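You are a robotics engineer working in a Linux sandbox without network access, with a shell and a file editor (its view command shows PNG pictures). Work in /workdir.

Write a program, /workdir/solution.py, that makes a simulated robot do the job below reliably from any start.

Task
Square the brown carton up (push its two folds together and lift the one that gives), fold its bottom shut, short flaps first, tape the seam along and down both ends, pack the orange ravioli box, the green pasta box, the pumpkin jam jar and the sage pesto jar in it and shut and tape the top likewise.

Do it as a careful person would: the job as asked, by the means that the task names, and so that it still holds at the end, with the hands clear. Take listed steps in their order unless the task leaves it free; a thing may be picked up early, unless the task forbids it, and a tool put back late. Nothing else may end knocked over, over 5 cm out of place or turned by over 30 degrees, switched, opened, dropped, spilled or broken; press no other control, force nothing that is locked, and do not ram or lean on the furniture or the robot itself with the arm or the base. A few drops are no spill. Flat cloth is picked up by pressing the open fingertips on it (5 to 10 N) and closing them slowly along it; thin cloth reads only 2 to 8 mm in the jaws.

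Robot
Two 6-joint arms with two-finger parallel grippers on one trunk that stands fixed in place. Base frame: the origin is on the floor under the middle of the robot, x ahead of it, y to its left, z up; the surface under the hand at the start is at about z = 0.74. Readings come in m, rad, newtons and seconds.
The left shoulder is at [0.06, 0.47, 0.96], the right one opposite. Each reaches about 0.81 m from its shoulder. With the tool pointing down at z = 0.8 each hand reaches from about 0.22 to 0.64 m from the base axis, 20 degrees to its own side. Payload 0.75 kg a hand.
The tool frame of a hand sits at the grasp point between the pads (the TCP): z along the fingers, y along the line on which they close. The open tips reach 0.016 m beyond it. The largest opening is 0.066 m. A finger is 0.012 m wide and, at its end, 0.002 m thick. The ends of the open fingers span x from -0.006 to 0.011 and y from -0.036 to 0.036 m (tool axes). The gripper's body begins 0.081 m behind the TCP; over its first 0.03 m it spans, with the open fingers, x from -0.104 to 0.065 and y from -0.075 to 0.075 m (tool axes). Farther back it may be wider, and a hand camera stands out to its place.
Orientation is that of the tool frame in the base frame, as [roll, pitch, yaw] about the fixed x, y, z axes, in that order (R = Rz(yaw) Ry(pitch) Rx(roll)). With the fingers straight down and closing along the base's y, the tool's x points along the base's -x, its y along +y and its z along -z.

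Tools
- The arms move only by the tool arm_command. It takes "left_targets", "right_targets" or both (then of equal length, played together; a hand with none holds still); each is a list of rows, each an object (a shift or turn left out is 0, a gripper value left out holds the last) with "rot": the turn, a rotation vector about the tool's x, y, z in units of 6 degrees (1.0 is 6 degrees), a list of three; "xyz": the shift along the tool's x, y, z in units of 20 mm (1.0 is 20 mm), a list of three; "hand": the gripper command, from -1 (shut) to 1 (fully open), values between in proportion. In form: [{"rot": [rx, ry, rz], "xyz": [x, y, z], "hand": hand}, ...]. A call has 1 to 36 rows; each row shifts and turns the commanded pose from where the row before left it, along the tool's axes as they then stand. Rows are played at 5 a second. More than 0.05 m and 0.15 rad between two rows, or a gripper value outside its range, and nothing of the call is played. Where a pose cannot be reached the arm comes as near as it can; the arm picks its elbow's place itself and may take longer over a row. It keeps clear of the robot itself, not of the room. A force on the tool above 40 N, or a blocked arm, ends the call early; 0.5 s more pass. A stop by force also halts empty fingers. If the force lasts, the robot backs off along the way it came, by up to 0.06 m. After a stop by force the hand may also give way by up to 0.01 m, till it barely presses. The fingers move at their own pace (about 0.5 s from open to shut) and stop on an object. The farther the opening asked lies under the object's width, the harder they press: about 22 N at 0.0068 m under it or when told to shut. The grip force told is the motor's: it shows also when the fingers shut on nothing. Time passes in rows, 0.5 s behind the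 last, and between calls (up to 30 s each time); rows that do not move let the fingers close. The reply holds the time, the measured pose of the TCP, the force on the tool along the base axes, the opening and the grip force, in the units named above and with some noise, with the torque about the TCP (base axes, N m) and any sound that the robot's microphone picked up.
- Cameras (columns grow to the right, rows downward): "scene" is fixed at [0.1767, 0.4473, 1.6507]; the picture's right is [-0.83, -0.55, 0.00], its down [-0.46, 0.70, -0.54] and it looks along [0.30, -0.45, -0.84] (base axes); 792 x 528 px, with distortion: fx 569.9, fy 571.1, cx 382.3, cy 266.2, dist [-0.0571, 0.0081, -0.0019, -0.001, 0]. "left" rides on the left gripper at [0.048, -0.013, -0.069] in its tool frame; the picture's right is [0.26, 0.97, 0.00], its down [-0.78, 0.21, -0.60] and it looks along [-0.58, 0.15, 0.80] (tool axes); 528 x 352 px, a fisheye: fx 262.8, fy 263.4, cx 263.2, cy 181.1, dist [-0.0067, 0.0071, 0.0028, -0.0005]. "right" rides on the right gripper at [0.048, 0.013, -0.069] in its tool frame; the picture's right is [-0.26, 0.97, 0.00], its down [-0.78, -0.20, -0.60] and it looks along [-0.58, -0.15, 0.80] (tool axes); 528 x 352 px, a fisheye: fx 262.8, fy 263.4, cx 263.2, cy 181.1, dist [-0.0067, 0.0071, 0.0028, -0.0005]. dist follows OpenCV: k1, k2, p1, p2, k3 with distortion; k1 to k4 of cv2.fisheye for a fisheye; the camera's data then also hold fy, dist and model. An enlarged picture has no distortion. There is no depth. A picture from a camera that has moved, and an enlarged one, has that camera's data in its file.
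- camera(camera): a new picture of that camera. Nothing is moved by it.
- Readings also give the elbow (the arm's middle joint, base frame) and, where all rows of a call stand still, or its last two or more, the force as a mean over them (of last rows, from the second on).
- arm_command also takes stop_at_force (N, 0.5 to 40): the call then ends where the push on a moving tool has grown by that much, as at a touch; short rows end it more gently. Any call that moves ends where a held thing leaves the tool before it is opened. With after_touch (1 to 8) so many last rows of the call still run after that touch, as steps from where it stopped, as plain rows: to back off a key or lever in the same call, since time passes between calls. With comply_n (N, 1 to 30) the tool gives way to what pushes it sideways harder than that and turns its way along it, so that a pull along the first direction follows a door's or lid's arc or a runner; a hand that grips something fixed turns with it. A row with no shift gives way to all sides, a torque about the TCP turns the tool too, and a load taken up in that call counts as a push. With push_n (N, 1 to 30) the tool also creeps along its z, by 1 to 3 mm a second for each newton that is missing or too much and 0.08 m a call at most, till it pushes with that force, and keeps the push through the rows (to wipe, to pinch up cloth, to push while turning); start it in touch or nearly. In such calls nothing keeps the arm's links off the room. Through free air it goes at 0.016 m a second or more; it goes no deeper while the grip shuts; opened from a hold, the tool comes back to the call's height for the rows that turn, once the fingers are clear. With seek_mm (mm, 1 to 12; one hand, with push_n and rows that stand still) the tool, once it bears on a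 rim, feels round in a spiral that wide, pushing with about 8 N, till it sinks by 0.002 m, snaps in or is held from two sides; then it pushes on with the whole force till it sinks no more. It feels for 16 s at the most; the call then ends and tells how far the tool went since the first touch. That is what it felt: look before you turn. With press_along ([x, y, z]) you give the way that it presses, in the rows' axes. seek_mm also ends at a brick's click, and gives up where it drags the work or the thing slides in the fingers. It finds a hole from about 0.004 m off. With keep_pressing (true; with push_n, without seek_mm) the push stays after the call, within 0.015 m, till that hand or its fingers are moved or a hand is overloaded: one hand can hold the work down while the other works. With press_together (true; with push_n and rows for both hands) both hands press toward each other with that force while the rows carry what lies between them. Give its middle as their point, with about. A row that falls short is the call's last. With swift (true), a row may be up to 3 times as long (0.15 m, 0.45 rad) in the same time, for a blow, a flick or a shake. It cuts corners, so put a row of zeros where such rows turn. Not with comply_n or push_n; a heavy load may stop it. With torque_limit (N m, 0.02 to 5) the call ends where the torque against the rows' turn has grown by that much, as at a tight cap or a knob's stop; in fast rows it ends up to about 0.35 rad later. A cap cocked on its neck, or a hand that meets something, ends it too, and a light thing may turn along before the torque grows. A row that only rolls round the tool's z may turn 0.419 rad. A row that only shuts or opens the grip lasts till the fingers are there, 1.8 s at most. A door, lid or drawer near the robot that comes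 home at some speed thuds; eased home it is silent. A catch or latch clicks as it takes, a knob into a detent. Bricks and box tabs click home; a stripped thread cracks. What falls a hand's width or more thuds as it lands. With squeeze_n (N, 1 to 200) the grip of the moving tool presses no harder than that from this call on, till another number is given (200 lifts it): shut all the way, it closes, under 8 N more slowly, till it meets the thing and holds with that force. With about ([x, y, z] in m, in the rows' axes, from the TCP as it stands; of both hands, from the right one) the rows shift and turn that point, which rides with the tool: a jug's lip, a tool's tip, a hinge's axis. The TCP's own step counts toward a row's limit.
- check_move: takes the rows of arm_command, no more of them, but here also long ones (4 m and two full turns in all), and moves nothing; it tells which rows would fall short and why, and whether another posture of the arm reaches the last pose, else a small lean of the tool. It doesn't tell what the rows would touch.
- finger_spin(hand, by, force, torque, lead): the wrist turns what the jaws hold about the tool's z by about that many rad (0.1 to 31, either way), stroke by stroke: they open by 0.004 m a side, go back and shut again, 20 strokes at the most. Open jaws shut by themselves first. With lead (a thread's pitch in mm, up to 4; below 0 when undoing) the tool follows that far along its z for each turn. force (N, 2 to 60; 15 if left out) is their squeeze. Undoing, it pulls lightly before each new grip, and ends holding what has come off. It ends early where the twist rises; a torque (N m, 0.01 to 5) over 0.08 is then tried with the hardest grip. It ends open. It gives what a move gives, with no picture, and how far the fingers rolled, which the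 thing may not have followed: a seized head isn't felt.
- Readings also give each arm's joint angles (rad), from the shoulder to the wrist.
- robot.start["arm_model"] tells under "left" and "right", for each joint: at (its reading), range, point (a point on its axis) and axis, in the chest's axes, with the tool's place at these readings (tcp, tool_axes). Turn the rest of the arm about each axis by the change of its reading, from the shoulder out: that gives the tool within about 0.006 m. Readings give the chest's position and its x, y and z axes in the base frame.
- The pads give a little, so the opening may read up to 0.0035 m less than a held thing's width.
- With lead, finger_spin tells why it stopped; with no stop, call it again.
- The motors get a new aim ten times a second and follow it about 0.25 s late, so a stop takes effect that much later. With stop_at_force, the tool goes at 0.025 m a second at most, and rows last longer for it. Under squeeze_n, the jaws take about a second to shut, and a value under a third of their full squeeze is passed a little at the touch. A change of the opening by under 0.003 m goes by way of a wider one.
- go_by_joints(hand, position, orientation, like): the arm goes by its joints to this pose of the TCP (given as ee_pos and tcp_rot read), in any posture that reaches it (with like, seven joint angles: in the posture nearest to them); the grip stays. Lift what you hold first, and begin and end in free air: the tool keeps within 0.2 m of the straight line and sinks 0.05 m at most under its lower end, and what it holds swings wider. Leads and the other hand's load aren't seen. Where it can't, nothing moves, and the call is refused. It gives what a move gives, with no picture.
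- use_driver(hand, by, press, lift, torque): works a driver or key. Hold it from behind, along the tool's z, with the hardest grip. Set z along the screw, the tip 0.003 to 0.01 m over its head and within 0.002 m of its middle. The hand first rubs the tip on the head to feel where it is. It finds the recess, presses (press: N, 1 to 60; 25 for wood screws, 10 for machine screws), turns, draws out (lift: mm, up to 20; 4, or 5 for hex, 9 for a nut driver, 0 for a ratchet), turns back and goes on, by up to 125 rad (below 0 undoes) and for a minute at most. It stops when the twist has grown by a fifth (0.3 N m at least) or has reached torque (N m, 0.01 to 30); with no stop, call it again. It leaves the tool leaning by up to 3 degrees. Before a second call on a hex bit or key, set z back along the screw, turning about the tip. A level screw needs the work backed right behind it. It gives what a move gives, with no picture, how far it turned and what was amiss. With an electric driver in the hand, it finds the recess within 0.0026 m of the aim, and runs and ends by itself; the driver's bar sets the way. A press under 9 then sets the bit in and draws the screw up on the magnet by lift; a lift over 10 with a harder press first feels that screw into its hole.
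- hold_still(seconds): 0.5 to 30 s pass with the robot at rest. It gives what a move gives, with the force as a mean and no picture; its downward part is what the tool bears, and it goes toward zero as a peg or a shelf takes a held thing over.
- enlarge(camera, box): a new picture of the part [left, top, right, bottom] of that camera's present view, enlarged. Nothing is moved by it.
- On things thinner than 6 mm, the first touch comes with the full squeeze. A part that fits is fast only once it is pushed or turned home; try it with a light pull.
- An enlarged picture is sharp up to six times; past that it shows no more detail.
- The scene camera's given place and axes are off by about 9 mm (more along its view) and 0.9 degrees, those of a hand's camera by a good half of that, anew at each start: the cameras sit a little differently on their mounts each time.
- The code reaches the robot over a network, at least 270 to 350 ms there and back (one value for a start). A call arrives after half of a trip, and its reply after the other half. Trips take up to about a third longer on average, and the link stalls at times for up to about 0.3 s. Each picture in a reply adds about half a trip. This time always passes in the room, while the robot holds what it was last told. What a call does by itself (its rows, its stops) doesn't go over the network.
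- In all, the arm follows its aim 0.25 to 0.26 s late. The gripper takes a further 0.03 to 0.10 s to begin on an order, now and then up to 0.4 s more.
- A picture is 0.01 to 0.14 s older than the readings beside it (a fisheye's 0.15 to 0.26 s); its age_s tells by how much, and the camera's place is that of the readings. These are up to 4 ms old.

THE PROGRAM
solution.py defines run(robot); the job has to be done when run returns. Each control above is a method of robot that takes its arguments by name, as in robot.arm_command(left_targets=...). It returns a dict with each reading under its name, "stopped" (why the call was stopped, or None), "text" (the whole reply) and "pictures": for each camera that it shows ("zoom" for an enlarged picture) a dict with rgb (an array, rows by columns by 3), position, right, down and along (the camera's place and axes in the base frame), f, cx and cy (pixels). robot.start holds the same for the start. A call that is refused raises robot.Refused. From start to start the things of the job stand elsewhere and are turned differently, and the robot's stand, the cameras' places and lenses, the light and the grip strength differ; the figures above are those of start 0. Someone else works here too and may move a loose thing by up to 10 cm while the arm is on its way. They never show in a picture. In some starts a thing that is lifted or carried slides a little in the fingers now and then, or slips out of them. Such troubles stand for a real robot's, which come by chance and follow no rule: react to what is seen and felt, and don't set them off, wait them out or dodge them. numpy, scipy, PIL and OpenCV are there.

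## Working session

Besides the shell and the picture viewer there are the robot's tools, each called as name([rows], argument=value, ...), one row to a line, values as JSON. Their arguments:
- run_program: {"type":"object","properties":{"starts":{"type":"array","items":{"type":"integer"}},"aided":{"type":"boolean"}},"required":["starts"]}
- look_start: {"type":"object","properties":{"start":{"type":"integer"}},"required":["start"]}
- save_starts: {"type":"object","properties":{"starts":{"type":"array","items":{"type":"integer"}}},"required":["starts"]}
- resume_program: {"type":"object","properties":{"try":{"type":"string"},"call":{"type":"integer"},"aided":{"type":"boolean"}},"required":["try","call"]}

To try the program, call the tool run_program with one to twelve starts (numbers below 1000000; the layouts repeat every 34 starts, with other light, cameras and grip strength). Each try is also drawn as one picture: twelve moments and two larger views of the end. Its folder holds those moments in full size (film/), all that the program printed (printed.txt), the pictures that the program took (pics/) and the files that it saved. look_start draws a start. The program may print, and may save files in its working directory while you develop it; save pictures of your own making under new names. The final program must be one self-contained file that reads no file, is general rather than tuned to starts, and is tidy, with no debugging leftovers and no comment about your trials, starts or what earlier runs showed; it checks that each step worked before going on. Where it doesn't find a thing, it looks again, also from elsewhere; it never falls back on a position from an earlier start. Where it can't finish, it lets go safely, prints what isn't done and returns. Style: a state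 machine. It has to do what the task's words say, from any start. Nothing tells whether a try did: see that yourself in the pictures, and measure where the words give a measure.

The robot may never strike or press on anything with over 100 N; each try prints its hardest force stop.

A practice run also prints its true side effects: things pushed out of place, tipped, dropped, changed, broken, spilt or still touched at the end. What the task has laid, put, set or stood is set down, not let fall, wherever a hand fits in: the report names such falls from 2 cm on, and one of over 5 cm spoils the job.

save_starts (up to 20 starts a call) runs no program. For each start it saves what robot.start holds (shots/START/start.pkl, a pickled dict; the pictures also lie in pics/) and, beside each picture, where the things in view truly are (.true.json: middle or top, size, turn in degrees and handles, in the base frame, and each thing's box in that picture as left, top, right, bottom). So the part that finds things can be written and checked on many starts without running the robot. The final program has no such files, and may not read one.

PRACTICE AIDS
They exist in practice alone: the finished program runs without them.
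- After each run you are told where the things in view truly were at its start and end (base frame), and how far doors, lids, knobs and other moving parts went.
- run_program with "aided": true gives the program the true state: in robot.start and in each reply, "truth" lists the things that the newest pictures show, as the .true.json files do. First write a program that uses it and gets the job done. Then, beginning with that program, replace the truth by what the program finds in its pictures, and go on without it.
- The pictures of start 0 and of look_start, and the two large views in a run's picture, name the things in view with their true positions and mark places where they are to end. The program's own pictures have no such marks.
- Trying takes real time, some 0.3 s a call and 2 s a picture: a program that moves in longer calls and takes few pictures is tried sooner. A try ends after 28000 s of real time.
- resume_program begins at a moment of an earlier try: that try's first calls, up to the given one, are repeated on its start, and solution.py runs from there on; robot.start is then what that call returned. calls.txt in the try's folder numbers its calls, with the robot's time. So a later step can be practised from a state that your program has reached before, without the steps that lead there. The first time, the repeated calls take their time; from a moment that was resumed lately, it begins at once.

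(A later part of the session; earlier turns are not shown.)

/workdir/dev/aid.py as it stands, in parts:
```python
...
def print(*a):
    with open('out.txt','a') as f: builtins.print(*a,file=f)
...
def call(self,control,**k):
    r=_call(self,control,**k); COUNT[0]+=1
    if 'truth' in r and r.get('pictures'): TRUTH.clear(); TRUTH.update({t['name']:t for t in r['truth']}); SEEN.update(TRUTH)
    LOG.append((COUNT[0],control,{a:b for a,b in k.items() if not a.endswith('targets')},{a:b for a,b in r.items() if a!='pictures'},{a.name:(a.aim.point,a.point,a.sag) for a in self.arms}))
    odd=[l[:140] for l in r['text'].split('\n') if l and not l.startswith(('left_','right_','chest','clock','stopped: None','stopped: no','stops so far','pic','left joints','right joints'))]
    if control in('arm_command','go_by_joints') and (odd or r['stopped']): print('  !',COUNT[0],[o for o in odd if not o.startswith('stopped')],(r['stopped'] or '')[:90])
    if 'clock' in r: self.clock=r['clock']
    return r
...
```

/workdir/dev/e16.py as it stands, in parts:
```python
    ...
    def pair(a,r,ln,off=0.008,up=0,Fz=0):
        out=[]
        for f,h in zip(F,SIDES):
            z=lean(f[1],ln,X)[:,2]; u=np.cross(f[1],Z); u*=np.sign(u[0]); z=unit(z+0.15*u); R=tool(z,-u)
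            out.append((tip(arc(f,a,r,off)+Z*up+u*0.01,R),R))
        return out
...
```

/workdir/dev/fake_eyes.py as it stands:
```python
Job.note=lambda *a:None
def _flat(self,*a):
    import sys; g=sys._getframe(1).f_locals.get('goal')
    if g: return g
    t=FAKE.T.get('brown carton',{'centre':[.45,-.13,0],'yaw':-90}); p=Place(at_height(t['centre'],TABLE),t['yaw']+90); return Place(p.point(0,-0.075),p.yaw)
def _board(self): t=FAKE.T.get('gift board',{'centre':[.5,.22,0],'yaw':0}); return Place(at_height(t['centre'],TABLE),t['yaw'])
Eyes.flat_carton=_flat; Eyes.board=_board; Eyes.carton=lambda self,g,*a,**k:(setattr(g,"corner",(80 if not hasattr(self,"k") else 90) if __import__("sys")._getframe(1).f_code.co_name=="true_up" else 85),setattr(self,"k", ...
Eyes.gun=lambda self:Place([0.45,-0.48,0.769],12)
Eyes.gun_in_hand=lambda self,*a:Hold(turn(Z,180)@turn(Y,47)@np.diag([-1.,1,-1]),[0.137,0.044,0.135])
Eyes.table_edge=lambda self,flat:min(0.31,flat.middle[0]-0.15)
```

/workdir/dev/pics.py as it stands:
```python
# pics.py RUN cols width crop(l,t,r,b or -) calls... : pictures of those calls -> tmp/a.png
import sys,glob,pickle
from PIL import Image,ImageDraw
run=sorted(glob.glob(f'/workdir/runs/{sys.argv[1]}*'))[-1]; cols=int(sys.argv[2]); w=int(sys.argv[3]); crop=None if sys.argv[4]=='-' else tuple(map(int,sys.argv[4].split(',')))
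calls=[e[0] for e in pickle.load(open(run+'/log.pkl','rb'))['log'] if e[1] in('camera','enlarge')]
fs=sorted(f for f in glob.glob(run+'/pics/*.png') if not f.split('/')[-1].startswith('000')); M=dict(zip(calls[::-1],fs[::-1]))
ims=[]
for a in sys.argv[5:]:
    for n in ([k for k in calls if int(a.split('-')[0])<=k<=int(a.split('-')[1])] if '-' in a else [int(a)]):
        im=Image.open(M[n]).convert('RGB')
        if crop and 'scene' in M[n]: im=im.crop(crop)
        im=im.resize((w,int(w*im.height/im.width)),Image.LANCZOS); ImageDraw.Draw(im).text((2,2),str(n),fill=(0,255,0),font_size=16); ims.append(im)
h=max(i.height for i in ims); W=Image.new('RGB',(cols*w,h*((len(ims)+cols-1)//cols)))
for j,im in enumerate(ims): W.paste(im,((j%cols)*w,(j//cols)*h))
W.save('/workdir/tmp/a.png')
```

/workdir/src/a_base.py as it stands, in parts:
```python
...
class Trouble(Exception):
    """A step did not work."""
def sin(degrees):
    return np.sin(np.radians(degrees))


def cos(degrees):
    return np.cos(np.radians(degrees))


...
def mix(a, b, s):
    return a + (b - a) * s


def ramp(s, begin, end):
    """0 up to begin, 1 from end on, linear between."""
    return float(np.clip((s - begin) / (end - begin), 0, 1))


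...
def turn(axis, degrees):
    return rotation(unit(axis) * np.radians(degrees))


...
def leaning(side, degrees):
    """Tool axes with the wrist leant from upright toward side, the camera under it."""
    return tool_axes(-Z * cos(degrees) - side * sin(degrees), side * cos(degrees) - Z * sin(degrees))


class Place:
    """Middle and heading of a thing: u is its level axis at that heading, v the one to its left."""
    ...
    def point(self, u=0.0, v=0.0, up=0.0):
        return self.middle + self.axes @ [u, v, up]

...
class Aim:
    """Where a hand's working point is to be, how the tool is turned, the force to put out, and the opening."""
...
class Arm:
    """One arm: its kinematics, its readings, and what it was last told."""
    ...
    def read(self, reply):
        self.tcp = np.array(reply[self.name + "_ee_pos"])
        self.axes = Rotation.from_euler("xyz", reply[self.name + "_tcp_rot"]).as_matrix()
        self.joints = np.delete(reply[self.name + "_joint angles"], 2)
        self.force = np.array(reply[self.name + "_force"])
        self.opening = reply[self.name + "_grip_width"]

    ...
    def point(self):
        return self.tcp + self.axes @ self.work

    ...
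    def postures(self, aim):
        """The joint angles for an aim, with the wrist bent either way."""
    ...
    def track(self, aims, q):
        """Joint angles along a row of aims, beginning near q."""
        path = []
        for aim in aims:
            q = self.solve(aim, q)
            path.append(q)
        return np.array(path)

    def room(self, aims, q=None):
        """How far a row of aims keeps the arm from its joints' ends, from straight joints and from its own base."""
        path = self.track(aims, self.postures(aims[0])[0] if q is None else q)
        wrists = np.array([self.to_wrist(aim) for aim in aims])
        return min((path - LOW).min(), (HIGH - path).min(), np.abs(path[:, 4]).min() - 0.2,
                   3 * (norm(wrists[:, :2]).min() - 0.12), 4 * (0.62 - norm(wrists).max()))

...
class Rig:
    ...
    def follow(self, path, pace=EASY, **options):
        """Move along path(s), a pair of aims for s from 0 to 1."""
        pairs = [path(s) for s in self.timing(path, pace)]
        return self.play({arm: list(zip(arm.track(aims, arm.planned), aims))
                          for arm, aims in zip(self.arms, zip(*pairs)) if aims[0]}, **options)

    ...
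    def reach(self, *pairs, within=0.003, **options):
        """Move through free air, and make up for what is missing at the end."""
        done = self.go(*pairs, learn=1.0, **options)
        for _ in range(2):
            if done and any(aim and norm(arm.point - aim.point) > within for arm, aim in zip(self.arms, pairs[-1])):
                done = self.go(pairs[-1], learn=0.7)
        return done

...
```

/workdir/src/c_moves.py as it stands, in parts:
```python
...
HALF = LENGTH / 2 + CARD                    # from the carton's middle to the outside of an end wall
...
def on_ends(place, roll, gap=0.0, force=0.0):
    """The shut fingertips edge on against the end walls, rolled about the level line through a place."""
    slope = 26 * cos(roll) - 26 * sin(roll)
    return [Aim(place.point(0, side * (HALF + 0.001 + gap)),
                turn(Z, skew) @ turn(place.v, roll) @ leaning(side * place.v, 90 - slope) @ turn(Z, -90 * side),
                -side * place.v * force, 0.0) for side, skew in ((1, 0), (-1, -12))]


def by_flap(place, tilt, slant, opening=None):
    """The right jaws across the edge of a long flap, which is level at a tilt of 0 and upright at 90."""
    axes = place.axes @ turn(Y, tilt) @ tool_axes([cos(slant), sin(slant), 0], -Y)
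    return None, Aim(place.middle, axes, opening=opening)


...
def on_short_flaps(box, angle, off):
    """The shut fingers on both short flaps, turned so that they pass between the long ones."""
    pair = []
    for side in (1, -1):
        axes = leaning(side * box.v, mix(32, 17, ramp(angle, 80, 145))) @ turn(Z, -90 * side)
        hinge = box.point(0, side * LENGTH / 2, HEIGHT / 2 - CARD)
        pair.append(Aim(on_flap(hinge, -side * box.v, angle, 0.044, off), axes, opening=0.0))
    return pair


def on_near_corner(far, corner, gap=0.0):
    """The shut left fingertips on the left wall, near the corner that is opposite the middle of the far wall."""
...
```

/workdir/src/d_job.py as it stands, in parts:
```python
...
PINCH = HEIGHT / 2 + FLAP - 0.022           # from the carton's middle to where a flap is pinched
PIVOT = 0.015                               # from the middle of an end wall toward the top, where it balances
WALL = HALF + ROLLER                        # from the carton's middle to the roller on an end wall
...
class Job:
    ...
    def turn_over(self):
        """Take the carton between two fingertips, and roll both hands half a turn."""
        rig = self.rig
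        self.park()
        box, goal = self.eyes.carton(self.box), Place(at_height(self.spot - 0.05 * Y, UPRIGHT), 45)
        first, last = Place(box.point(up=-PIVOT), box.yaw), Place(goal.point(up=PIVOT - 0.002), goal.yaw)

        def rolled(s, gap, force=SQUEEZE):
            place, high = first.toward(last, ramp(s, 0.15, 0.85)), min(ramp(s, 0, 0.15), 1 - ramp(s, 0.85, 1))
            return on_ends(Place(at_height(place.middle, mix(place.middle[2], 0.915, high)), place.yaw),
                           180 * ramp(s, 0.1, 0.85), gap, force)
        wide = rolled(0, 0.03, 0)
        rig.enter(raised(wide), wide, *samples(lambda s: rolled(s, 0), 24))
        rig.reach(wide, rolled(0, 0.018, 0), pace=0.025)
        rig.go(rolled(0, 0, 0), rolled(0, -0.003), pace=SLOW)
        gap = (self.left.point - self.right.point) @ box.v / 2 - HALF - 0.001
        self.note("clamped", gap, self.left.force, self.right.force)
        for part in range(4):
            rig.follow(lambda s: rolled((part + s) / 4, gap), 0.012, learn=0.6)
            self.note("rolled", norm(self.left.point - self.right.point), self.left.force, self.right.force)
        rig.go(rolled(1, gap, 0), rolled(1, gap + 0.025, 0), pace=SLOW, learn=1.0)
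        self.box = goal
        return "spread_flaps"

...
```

View /workdir/tmp/a.png

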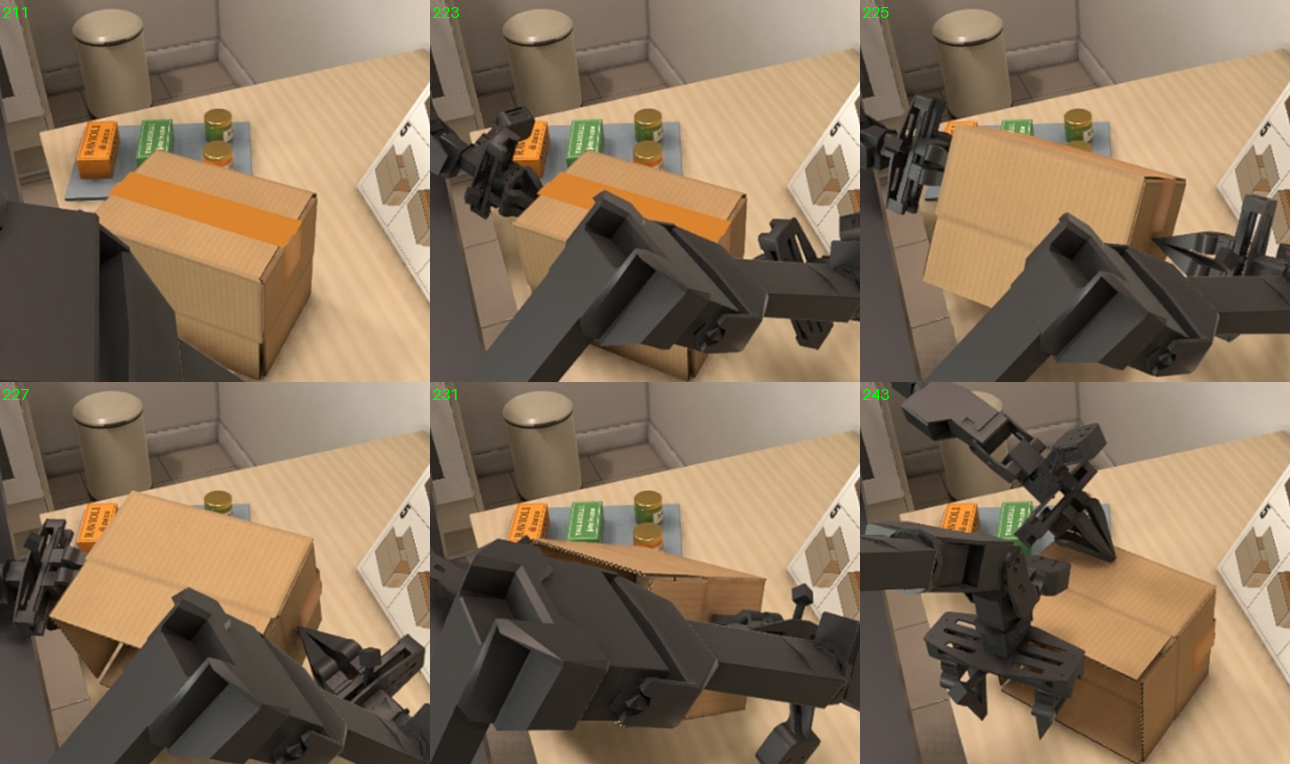

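```bash
cd /workdir && cat > dev/reachflip.py <<'E'
import sys,itertools
G={}; exec(open('/workdir/src/a_base.py').read()+open('/workdir/src/c_moves.py').read(),G); globals().update(G)
np.set_printoptions(precision=2,suppress=True,linewidth=200)
def aim(c,psi,phi,side,hand,tau):
    p=Place(c,psi); R=turn(p.v,phi)
    return Aim(p.point(0,side*HALF),R@leaning(side*p.v,90-tau)@turn(Z,90*hand))
PTS=np.array([[x,y,z] for x in(-.112,.065) for y in(-.021,.021) for z in(-.104,-.15)]+[[x,y,-.1] for x in(-.022,.022) for y in(-.075,.075)]+[[x,y,-.216] for x in(-.04,.04) for y in(-.04,.04)])
def clear(a):
    P=a.point+PTS@a.axes.T
    return min(np.maximum(P[:,0]-.17,P[:,2]-.83).min(),P[:,2].min()-.74)
for d in(1,-1):
    arm=Arm('left'); best=[]
    for hand,t0,tm,k in itertools.product((1,-1),(20,30,40),(-30,-15,0,15,30),(0,1)):
          R=[];J=[];C=[]
          for c,p0 in(((.39,-.13),40),((.32,-.16),48),((.40,-.16),48)):
            A=[]
            for s in np.linspace(0,1,21):
                psi=mix(p0,45,s); phi=180*ramp(s,.1,.85); z=mix(mix(.85,.81,s),.925,min(ramp(s,0,.15),1-ramp(s,.85,1)))
                A.append(aim([c[0],c[1]-.05*s,z],psi,d*phi,1,hand,t0*cos(phi)+tm*sin(phi)))
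            q=arm.postures(A[0])[k]; P=arm.track(A,q); R.append(arm.room(A,q)); J.append(np.abs(np.diff(P,axis=0)).max()); C.append(min(map(clear,A)))
          best.append((round(float(min(R)),2),hand,t0,tm,k,round(float(max(J)),2),round(min(C)*1000)))
    best.sort(reverse=True); print(d,[b for b in best if b[-1]>0][:8])
E
python3 dev/reachflip.py
```

```text
1 []
-1 []
```

```bash
cd /workdir && sed -i 's/if b\[-1\]>0/if b[0]>0.02/; s/\[:8\]/[:14]/' dev/reachflip.py && python3 dev/reachflip.py
```

```text
1 [(0.34, 1, 20, -15, 1, 0.4, -30), (0.32, 1, 20, 0, 1, 0.39, -30), (0.31, -1, 20, -15, 0, 0.4, -30), (0.29, 1, 20, -30, 1, 0.54, -30), (0.29, -1, 20, -30, 0, 0.54, -35), (0.2, 1, 20, 15, 1, 0.51, -30), (0.16, 1, 30, -30, 1, 0.61, -34), (0.16, -1, 30, -30, 0, 0.61, -34), (0.14, 1, 30, -15, 1, 0.6, -34), (0.14, -1, 30, -15, 0, 0.6, -34), (0.14, -1, 20, 0, 0, 0.39, -30), (0.05, 1, 30, 0, 1, 0.7, -34)]
-1 [(0.34, 1, 20, 15, 0, 0.54, -30), (0.34, -1, 20, 15, 1, 0.54, -30), (0.3, -1, 20, 0, 1, 0.42, -30), (0.29, 1, 20, 30, 0, 0.69, -35), (0.29, -1, 20, 30, 1, 0.69, -30), (0.25, 1, 20, 0, 0, 0.42, -30), (0.16, -1, 20, -15, 1, 0.56, -30)]
```

```bash
cd /workdir && sed -i 's/((.32,-.16),48)/((.37,-.15),48)/' dev/reachflip.py && python3 dev/reachflip.py; cat dev/lay.py | head -30
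```

```text
1 [(0.34, 1, 20, -15, 1, 0.4, 0), (0.32, 1, 20, 0, 1, 0.39, 0), (0.31, -1, 20, -15, 0, 0.4, -14), (0.29, 1, 20, -30, 1, 0.54, 0), (0.29, -1, 20, -30, 0, 0.54, -24), (0.2, 1, 20, 15, 1, 0.51, 0), (0.16, 1, 30, -30, 1, 0.61, 9), (0.16, -1, 30, -30, 0, 0.61, -24), (0.14, 1, 30, -15, 1, 0.6, 9), (0.14, -1, 30, -15, 0, 0.6, -14), (0.14, -1, 20, 0, 0, 0.39, -14), (0.05, 1, 30, 0, 1, 0.7, 9)]
-1 [(0.34, 1, 20, 15, 0, 0.54, -14), (0.34, -1, 20, 15, 1, 0.54, -4), (0.3, -1, 20, 0, 1, 0.42, -4), (0.29, 1, 20, 30, 0, 0.69, -24), (0.29, -1, 20, 30, 1, 0.69, -4), (0.25, 1, 20, 0, 0, 0.42, -14), (0.16, -1, 20, -15, 1, 0.56, -4)]
import sys,json,glob,pickle; sys.path.insert(0,'dev')
from lib0 import *
def truth(s):
    T={}
    for f in glob.glob(f'shots/{s}/pics/*.true.json'):
        d=json.load(open(f))
        for t in (d if isinstance(d,list) else d.get('things',d)): T[t['name']]=t
    return T
if __name__=='__main__':
    tiles=[]
    for s in range(34):
        st=pickle.load(open(f'shots/{s}/start.pkl','rb')); c=st['pictures']['scene']; T=truth(s); k=200
        xs=0.95-np.arange(190)/k; ys=0.6-np.arange(270)/k; P=np.stack(np.broadcast_arrays(xs[:,None],ys[None],0.74),-1).reshape(-1,3)
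        uv=project(c,P).reshape(190,270,2).astype('f4'); im=cv2.remap(c['rgb'],uv[...,0],uv[...,1],1)
        px=lambda p:(int((0.6-p[1])*k),int((0.95-p[0])*k))
        for n,t in T.items():
            if 'size' in t and 'centre' in t:
                R=rot(Z,t['yaw']); a,b=t['size'][:2]; cc=A(t['centre'])
                if n=='brown carton': cc=cc+R[:,0]*0.075; a,b=0.37,0.255
                cv2.polylines(im,[A([px(cc+R@[i*a/2,j*b/2,0]) for i,j in((1,1),(1,-1),(-1,-1),(-1,1))])],1,(0,255,255) if 'carton' in n else (255,0,255))
        cv2.circle(im,px([0.35,0]),3,(255,0,0),-1); cv2.circle(im,px(SH['left']),int(.65*k),(0,255,0)); cv2.putText(im,str(s),(2,14),0,.5,(255,255,0),2); tiles.append(im)
    tiles+=[tiles[0]*0]*2
    cv2.imwrite('tmp/a.png',np.vstack([np.hstack(tiles[i:i+6]) for i in range(0,36,6)])[:,:,::-1])
```

```bash
cd /workdir && python3 - <<'E'
p='src/c_moves.py'; s=open(p).read()
a=s.index('    slope = 26'); b=s.index('def by_flap')
s=s[:a]+'''    pair = []
    for side, aside, skew in ((1, 8, 0), (-1, 26, -12)):
        slope = mix(22, 30, roll / 180) * cos(roll) - aside * sin(roll)
        axes = turn(Z, skew) @ turn(place.v, roll) @ leaning(side * place.v, 90 - slope) @ turn(Z, 90)
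        pair.append(Aim(place.point(0, side * (HALF + 0.001 + gap)), axes, -side * place.v * force, 0.0))
    return pair


'''+s[b:]
open(p,'w').write(s)
p='src/d_job.py'; s=open(p).read()
s=s.replace("PIVOT = 0.015 ","PIVOT = 0.02  ").replace("0.915, high","0.92, high")
s=s.replace('''        rig.reach(wide, rolled(0, 0.018, 0), pace=0.025)
''','''        rig.reach(wide, rolled(0, 0.018, 0), pace=0.025)
        rig.call("camera", camera="left"); rig.call("camera", camera="right")
''')
s=s.replace('''            rig.follow(lambda s: rolled((part + s) / 4, gap), 0.012, learn=0.6)
''','''            if not rig.follow(lambda s: rolled((part + s) / 4, gap), 0.012, learn=0.6):
                raise Trouble("turning stopped")
''')
open(p,'w').write(s)
E
sed -i 's/log=\[e for e in pickle.load(open(f.\/workdir\/{run}\/log.pkl.,.rb.))\[.log.\] if e\[0\]<=int(n)\]/log=[e for e in pickle.load(open(f"\/workdir\/{run}\/log.pkl","rb"))["log"] if e[0]<=int(n)]/' dev/fake.py
./mk -t -r 045_start30 turn_over -s fetch_item && timeout 100 python3 dev/fake.py -r
```

```text
resume runs/045_start30 call 213
FAKE 30 left flip 2 [ 1.36  0.14  1.91  1.52 -0.52 -2.85]
FAKE 30 left flip 12 [ 0.23 -0.48  2.01 -0.    1.61  0.23]
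FAKE -r done 79 s 23 calls == spread_flaps done [241] 79s  bbf=90 fbf=90 lbf=90 lw=89 r
```

resume_program(try="runs/045_start30", call=213, aided=true)

```text
start 30: the program ran to its end; ended at 527 s after 17 calls; force stops 1, the hardest at 40 N; side effects: pc carton left bottom is still touched; pc carton front bottom is still touched; picture: runs/046_start30/film.png
truly, at the start (base frame, m): brown carton middle [0.455, -0.104, 0.742], turned -124.0 degrees; orange ravioli box middle [0.312, 0.244, 0.768], turned 70.0 degrees; brown carton inside top [0.418, -0.079, 0.818], turned -124.0 degrees; green pasta box middle [0.402, 0.211, 0.768], turned 70.0 degrees; pumpkin jam jar middle [0.484, 0.131, 0.772], turned 70.0 degrees; sage pesto jar middle [0.517, 0.221, 0.772], turned 70.0 degrees; gift board middle [0.411, 0.208, 0.744], turned 70.0 degrees; brown carton back bottom flap middle [0.298, -0.18, 0.751], turned to 0.0 degrees (shut 90.0, open 0.0); brown carton front bottom flap middle [0.381, -0.055, 0.742], turned to 0.0 degrees (shut 90.0, open 0.0); brown carton left bottom flap middle [0.404, -0.028, 0.748], turned to 0.0 degrees (shut 90.0, open 0.0); brown carton right bottom flap middle [0.282, -0.211, 0.744], turned to -0.0 degrees (shut 90.0, open 0.0); brown carton back wall middle [0.372, -0.229, 0.751], turned to 178.0 degrees (shut 90.0, open 0.0); brown carton left wall middle [0.474, -0.075, 0.748], turned to 2.0 degrees (shut 90.0, open 0.0); brown carton right wall middle [0.352, -0.258, 0.744], turned to 2.0 degrees (shut 90.0, open 0.0); brown carton back top flap middle [0.446, -0.278, 0.751], turned to 0.0 degrees (shut 90.0, open 0.0); brown carton front top flap middle [0.529, -0.153, 0.742], turned to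 0.0 degrees (shut 90.0, open 0.0)
truly, at the end (base frame, m): brown carton middle [0.337, -0.208, 0.866], turned -44.0 degrees; orange ravioli box middle [0.312, 0.244, 0.768], turned 70.0 degrees; green pasta box middle [0.402, 0.211, 0.768], turned 70.0 degrees; pumpkin jam jar middle [0.484, 0.131, 0.772], turned 70.0 degrees; sage pesto jar middle [0.517, 0.221, 0.772], turned 70.0 degrees; brown carton right wall middle [0.472, -0.232, 0.866], turned to 88.8 degrees (shut 90.0, open 0.0); brown carton left bottom flap middle [0.338, -0.103, 0.908], turned to 97.3 degrees (shut 90.0, open 0.0); brown carton left wall middle [0.312, -0.076, 0.866], turned to 88.8 degrees (shut 90.0, open 0.0); brown carton right top flap middle [0.472, -0.233, 0.782], turned to -0.0 degrees (shut 90.0, open 0.0); brown carton right bottom flap middle [0.445, -0.205, 0.913], turned to 89.9 degrees (shut 90.0, open 0.0); brown carton front bottom flap middle [0.364, -0.181, 0.917], turned to 90.2 degrees (shut 90.0, open 0.0); brown carton back bottom flap middle [0.42, -0.128, 0.917], turned to 90.3 degrees (shut 90.0, open 0.0); brown carton left top flap middle [0.312, -0.076, 0.781], turned to 0.0 degrees (shut 90.0, open 0.0); brown carton front top flap middle [0.338, -0.207, 0.778], turned to 3.0 degrees (shut 90.0, open 0.0); brown carton back wall middle [0.447, -0.1, 0.866], turned to 91.2 degrees (shut 90.0, open 0.0); brown carton back top flap middle [0.447, -0.1, 0.778], turned to -0.9 degrees (shut 90.0, open 0.0)
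truly, parts that move: brown carton back bottom flap turns from 90 (shut) to 0 (open) degrees: 0 at the start, 0 to 90.3 on the way, 90.3 at the end; brown carton front bottom flap turns from 90 (shut) to 0 (open) degrees: 0 at the start, 0 to 90.3 on the way, 90.2 at the end; brown carton left bottom flap turns from 90 (shut) to 0 (open) degrees: 0 at the start, 0 to 99.8 on the way, 97.3 at the end; brown carton right bottom flap turns from 90 (shut) to 0 (open) degrees: -0 at the start, -0 to 90 on the way, 89.9 at the end; brown carton back wall turns from 90 (shut) to 0 (open) degrees: 178 at the start, 90.9 to 178 on the way, 91.2 at the end; brown carton left wall turns from 90 (shut) to 0 (open) degrees: 2 at the start, 2 to 89.1 on the way, 88.8 at the end; brown carton right wall turns from 90 (shut) to 0 (open) degrees: 2 at the start, 2 to 89.1 on the way, 88.8 at the end; brown carton back top flap turns from 90 (shut) to 0 (open) degrees: 0 at the start, -0.9 to 1.6 on the way, -0.9 at the end
```

```bash
cd /workdir && ./o 046 . 90 170; python3 dev/pics.py 046 4 330 130,60,520,420 216-260
```

```text
--- runs/046_start30
 carton [379 -130 866] 44 off [1 6 1] -1 bbf=90 fbf=90 lbf=90 lw=89 rbf=90 | [379 -130 866] 44 t90
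 ! 219 ["left hand out of reach, approached as far as the arm can: row 7 (row 7: the arm would meet the robot's body; short by 0.016 m and 0.0 rad)"] 
 ! 222 ["left hand out of reach, approached as far as the arm can: row 1 (row 1: the arm would meet the robot's body; short by 0.012 m and 0.017 rad)"] 
[223] clamped 27 [-0 -1 4] [12 1 -4] bbf=90 fbf=90 lbf=90 lw=89 rbf=90 | [379 -130 866] 44 t90 e [0 0 0] [0 0 0]
[225] rolled 260 [-0 -2 4] [-1 -0 4] bbf=90 btf=2 fbf=90 lbf=90 lw=89 rbf=90 | [379 -130 866] 44 t90 e [6 -3 -1] [-12 13 9]
[227] rolled 253 [-1 11 3] [9 1 -7] bbf=90 fbf=90 lbf=90 lw=89 rbf=90 | [379 -130 866] 44 t90 e [3 -4 -7] [-24 13 -2]
[229] rolled 252 [-1 -5 -6] [-10 -0 1] bbf=90 fbf=90 lbf=90 lw=89 rbf=90 | [386 -140 866] 45 t90 e [4 -4 -4] [-20 18 8]
 ! 230 [] stopped in row 17 (left hand): the force on the tool passed its limit at 40 N (the reading
TROUBLE turning stopped
```

View /workdir/tmp/a.png

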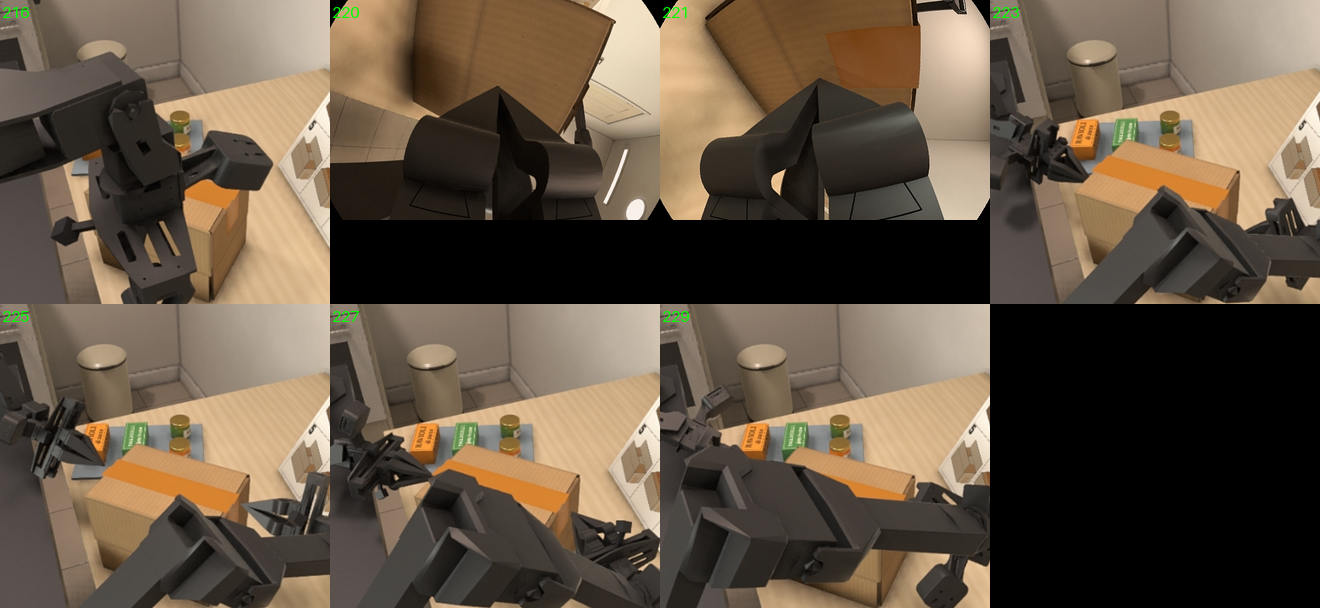

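```bash
cd /workdir && ls && wc -l src/* dev/*
```

```text
__pycache__
dev
mk
o
pics
runs
shots
solution.py
src
start0
tmp
   420 src/a_base.py
   126 src/c_moves.py
   393 src/d_job.py
    79 dev/aid.py
    15 dev/e1.py
     7 dev/e10.py
    34 dev/e11.py
     8 dev/e12.py
    15 dev/e13.py
    24 dev/e14.py
     4 dev/e15.py
    19 dev/e16.py
    13 dev/e17.py
     9 dev/e18.py
     8 dev/e19.py
    15 dev/e2.py
    10 dev/e20.py
    17 dev/e21.py
    15 dev/e3.py
    11 dev/e4.py
    15 dev/e5.py
    10 dev/e6.py
    20 dev/e7.py
    40 dev/e8.py
    22 dev/e9.py
    27 dev/erect.py
    51 dev/fake.py
    10 dev/fake_eyes.py
    53 dev/flap.py
    23 dev/gun.py
    23 dev/lay.py
   196 dev/lib0.py
    11 dev/log.py
    11 dev/mont.py
    14 dev/ortho.py
    15 dev/pics.py
    22 dev/reachflip.py
    13 dev/reachgun.py
    10 dev/reachtape.py
    29 dev/truth_eyes.py
    37 dev/x1.py
    14 dev/x2.py
  1908 total
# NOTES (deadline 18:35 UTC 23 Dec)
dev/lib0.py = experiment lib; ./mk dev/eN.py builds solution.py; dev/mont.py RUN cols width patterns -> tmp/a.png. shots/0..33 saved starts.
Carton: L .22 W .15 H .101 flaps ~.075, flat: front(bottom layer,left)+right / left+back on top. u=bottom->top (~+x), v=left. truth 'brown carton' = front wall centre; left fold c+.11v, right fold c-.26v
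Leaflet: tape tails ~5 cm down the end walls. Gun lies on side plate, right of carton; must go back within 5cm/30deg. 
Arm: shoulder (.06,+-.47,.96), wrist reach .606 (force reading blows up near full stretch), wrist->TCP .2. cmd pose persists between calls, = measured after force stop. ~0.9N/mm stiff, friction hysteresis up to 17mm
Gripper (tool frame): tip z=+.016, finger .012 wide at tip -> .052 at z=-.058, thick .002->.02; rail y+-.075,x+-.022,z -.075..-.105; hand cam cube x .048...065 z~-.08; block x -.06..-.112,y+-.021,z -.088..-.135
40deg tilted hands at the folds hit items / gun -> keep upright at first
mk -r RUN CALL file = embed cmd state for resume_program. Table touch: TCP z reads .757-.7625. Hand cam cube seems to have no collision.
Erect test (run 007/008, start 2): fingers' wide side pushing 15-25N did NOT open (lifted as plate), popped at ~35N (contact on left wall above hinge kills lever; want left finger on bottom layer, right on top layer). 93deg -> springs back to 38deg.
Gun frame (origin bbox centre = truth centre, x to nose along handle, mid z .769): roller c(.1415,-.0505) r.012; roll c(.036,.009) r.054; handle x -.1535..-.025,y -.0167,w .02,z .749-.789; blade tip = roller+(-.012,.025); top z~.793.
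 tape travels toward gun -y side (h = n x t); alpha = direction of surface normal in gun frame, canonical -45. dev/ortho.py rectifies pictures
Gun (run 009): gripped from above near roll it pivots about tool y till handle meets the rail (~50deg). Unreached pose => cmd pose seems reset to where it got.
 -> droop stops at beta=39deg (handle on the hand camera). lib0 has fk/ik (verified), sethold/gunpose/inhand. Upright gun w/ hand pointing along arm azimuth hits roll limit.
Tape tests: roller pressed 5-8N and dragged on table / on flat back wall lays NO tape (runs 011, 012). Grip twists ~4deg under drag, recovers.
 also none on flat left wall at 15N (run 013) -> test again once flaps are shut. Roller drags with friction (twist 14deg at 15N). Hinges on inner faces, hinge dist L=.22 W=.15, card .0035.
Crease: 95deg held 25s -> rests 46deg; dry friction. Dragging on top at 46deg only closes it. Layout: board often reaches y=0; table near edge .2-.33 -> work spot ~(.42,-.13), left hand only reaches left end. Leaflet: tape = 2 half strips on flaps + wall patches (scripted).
Rail in lean plane (25deg) lands on jars 11cm away (46N spike). Near items: rail parallel to fold, lean<=25. Long thinking costs real time (check date).
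```

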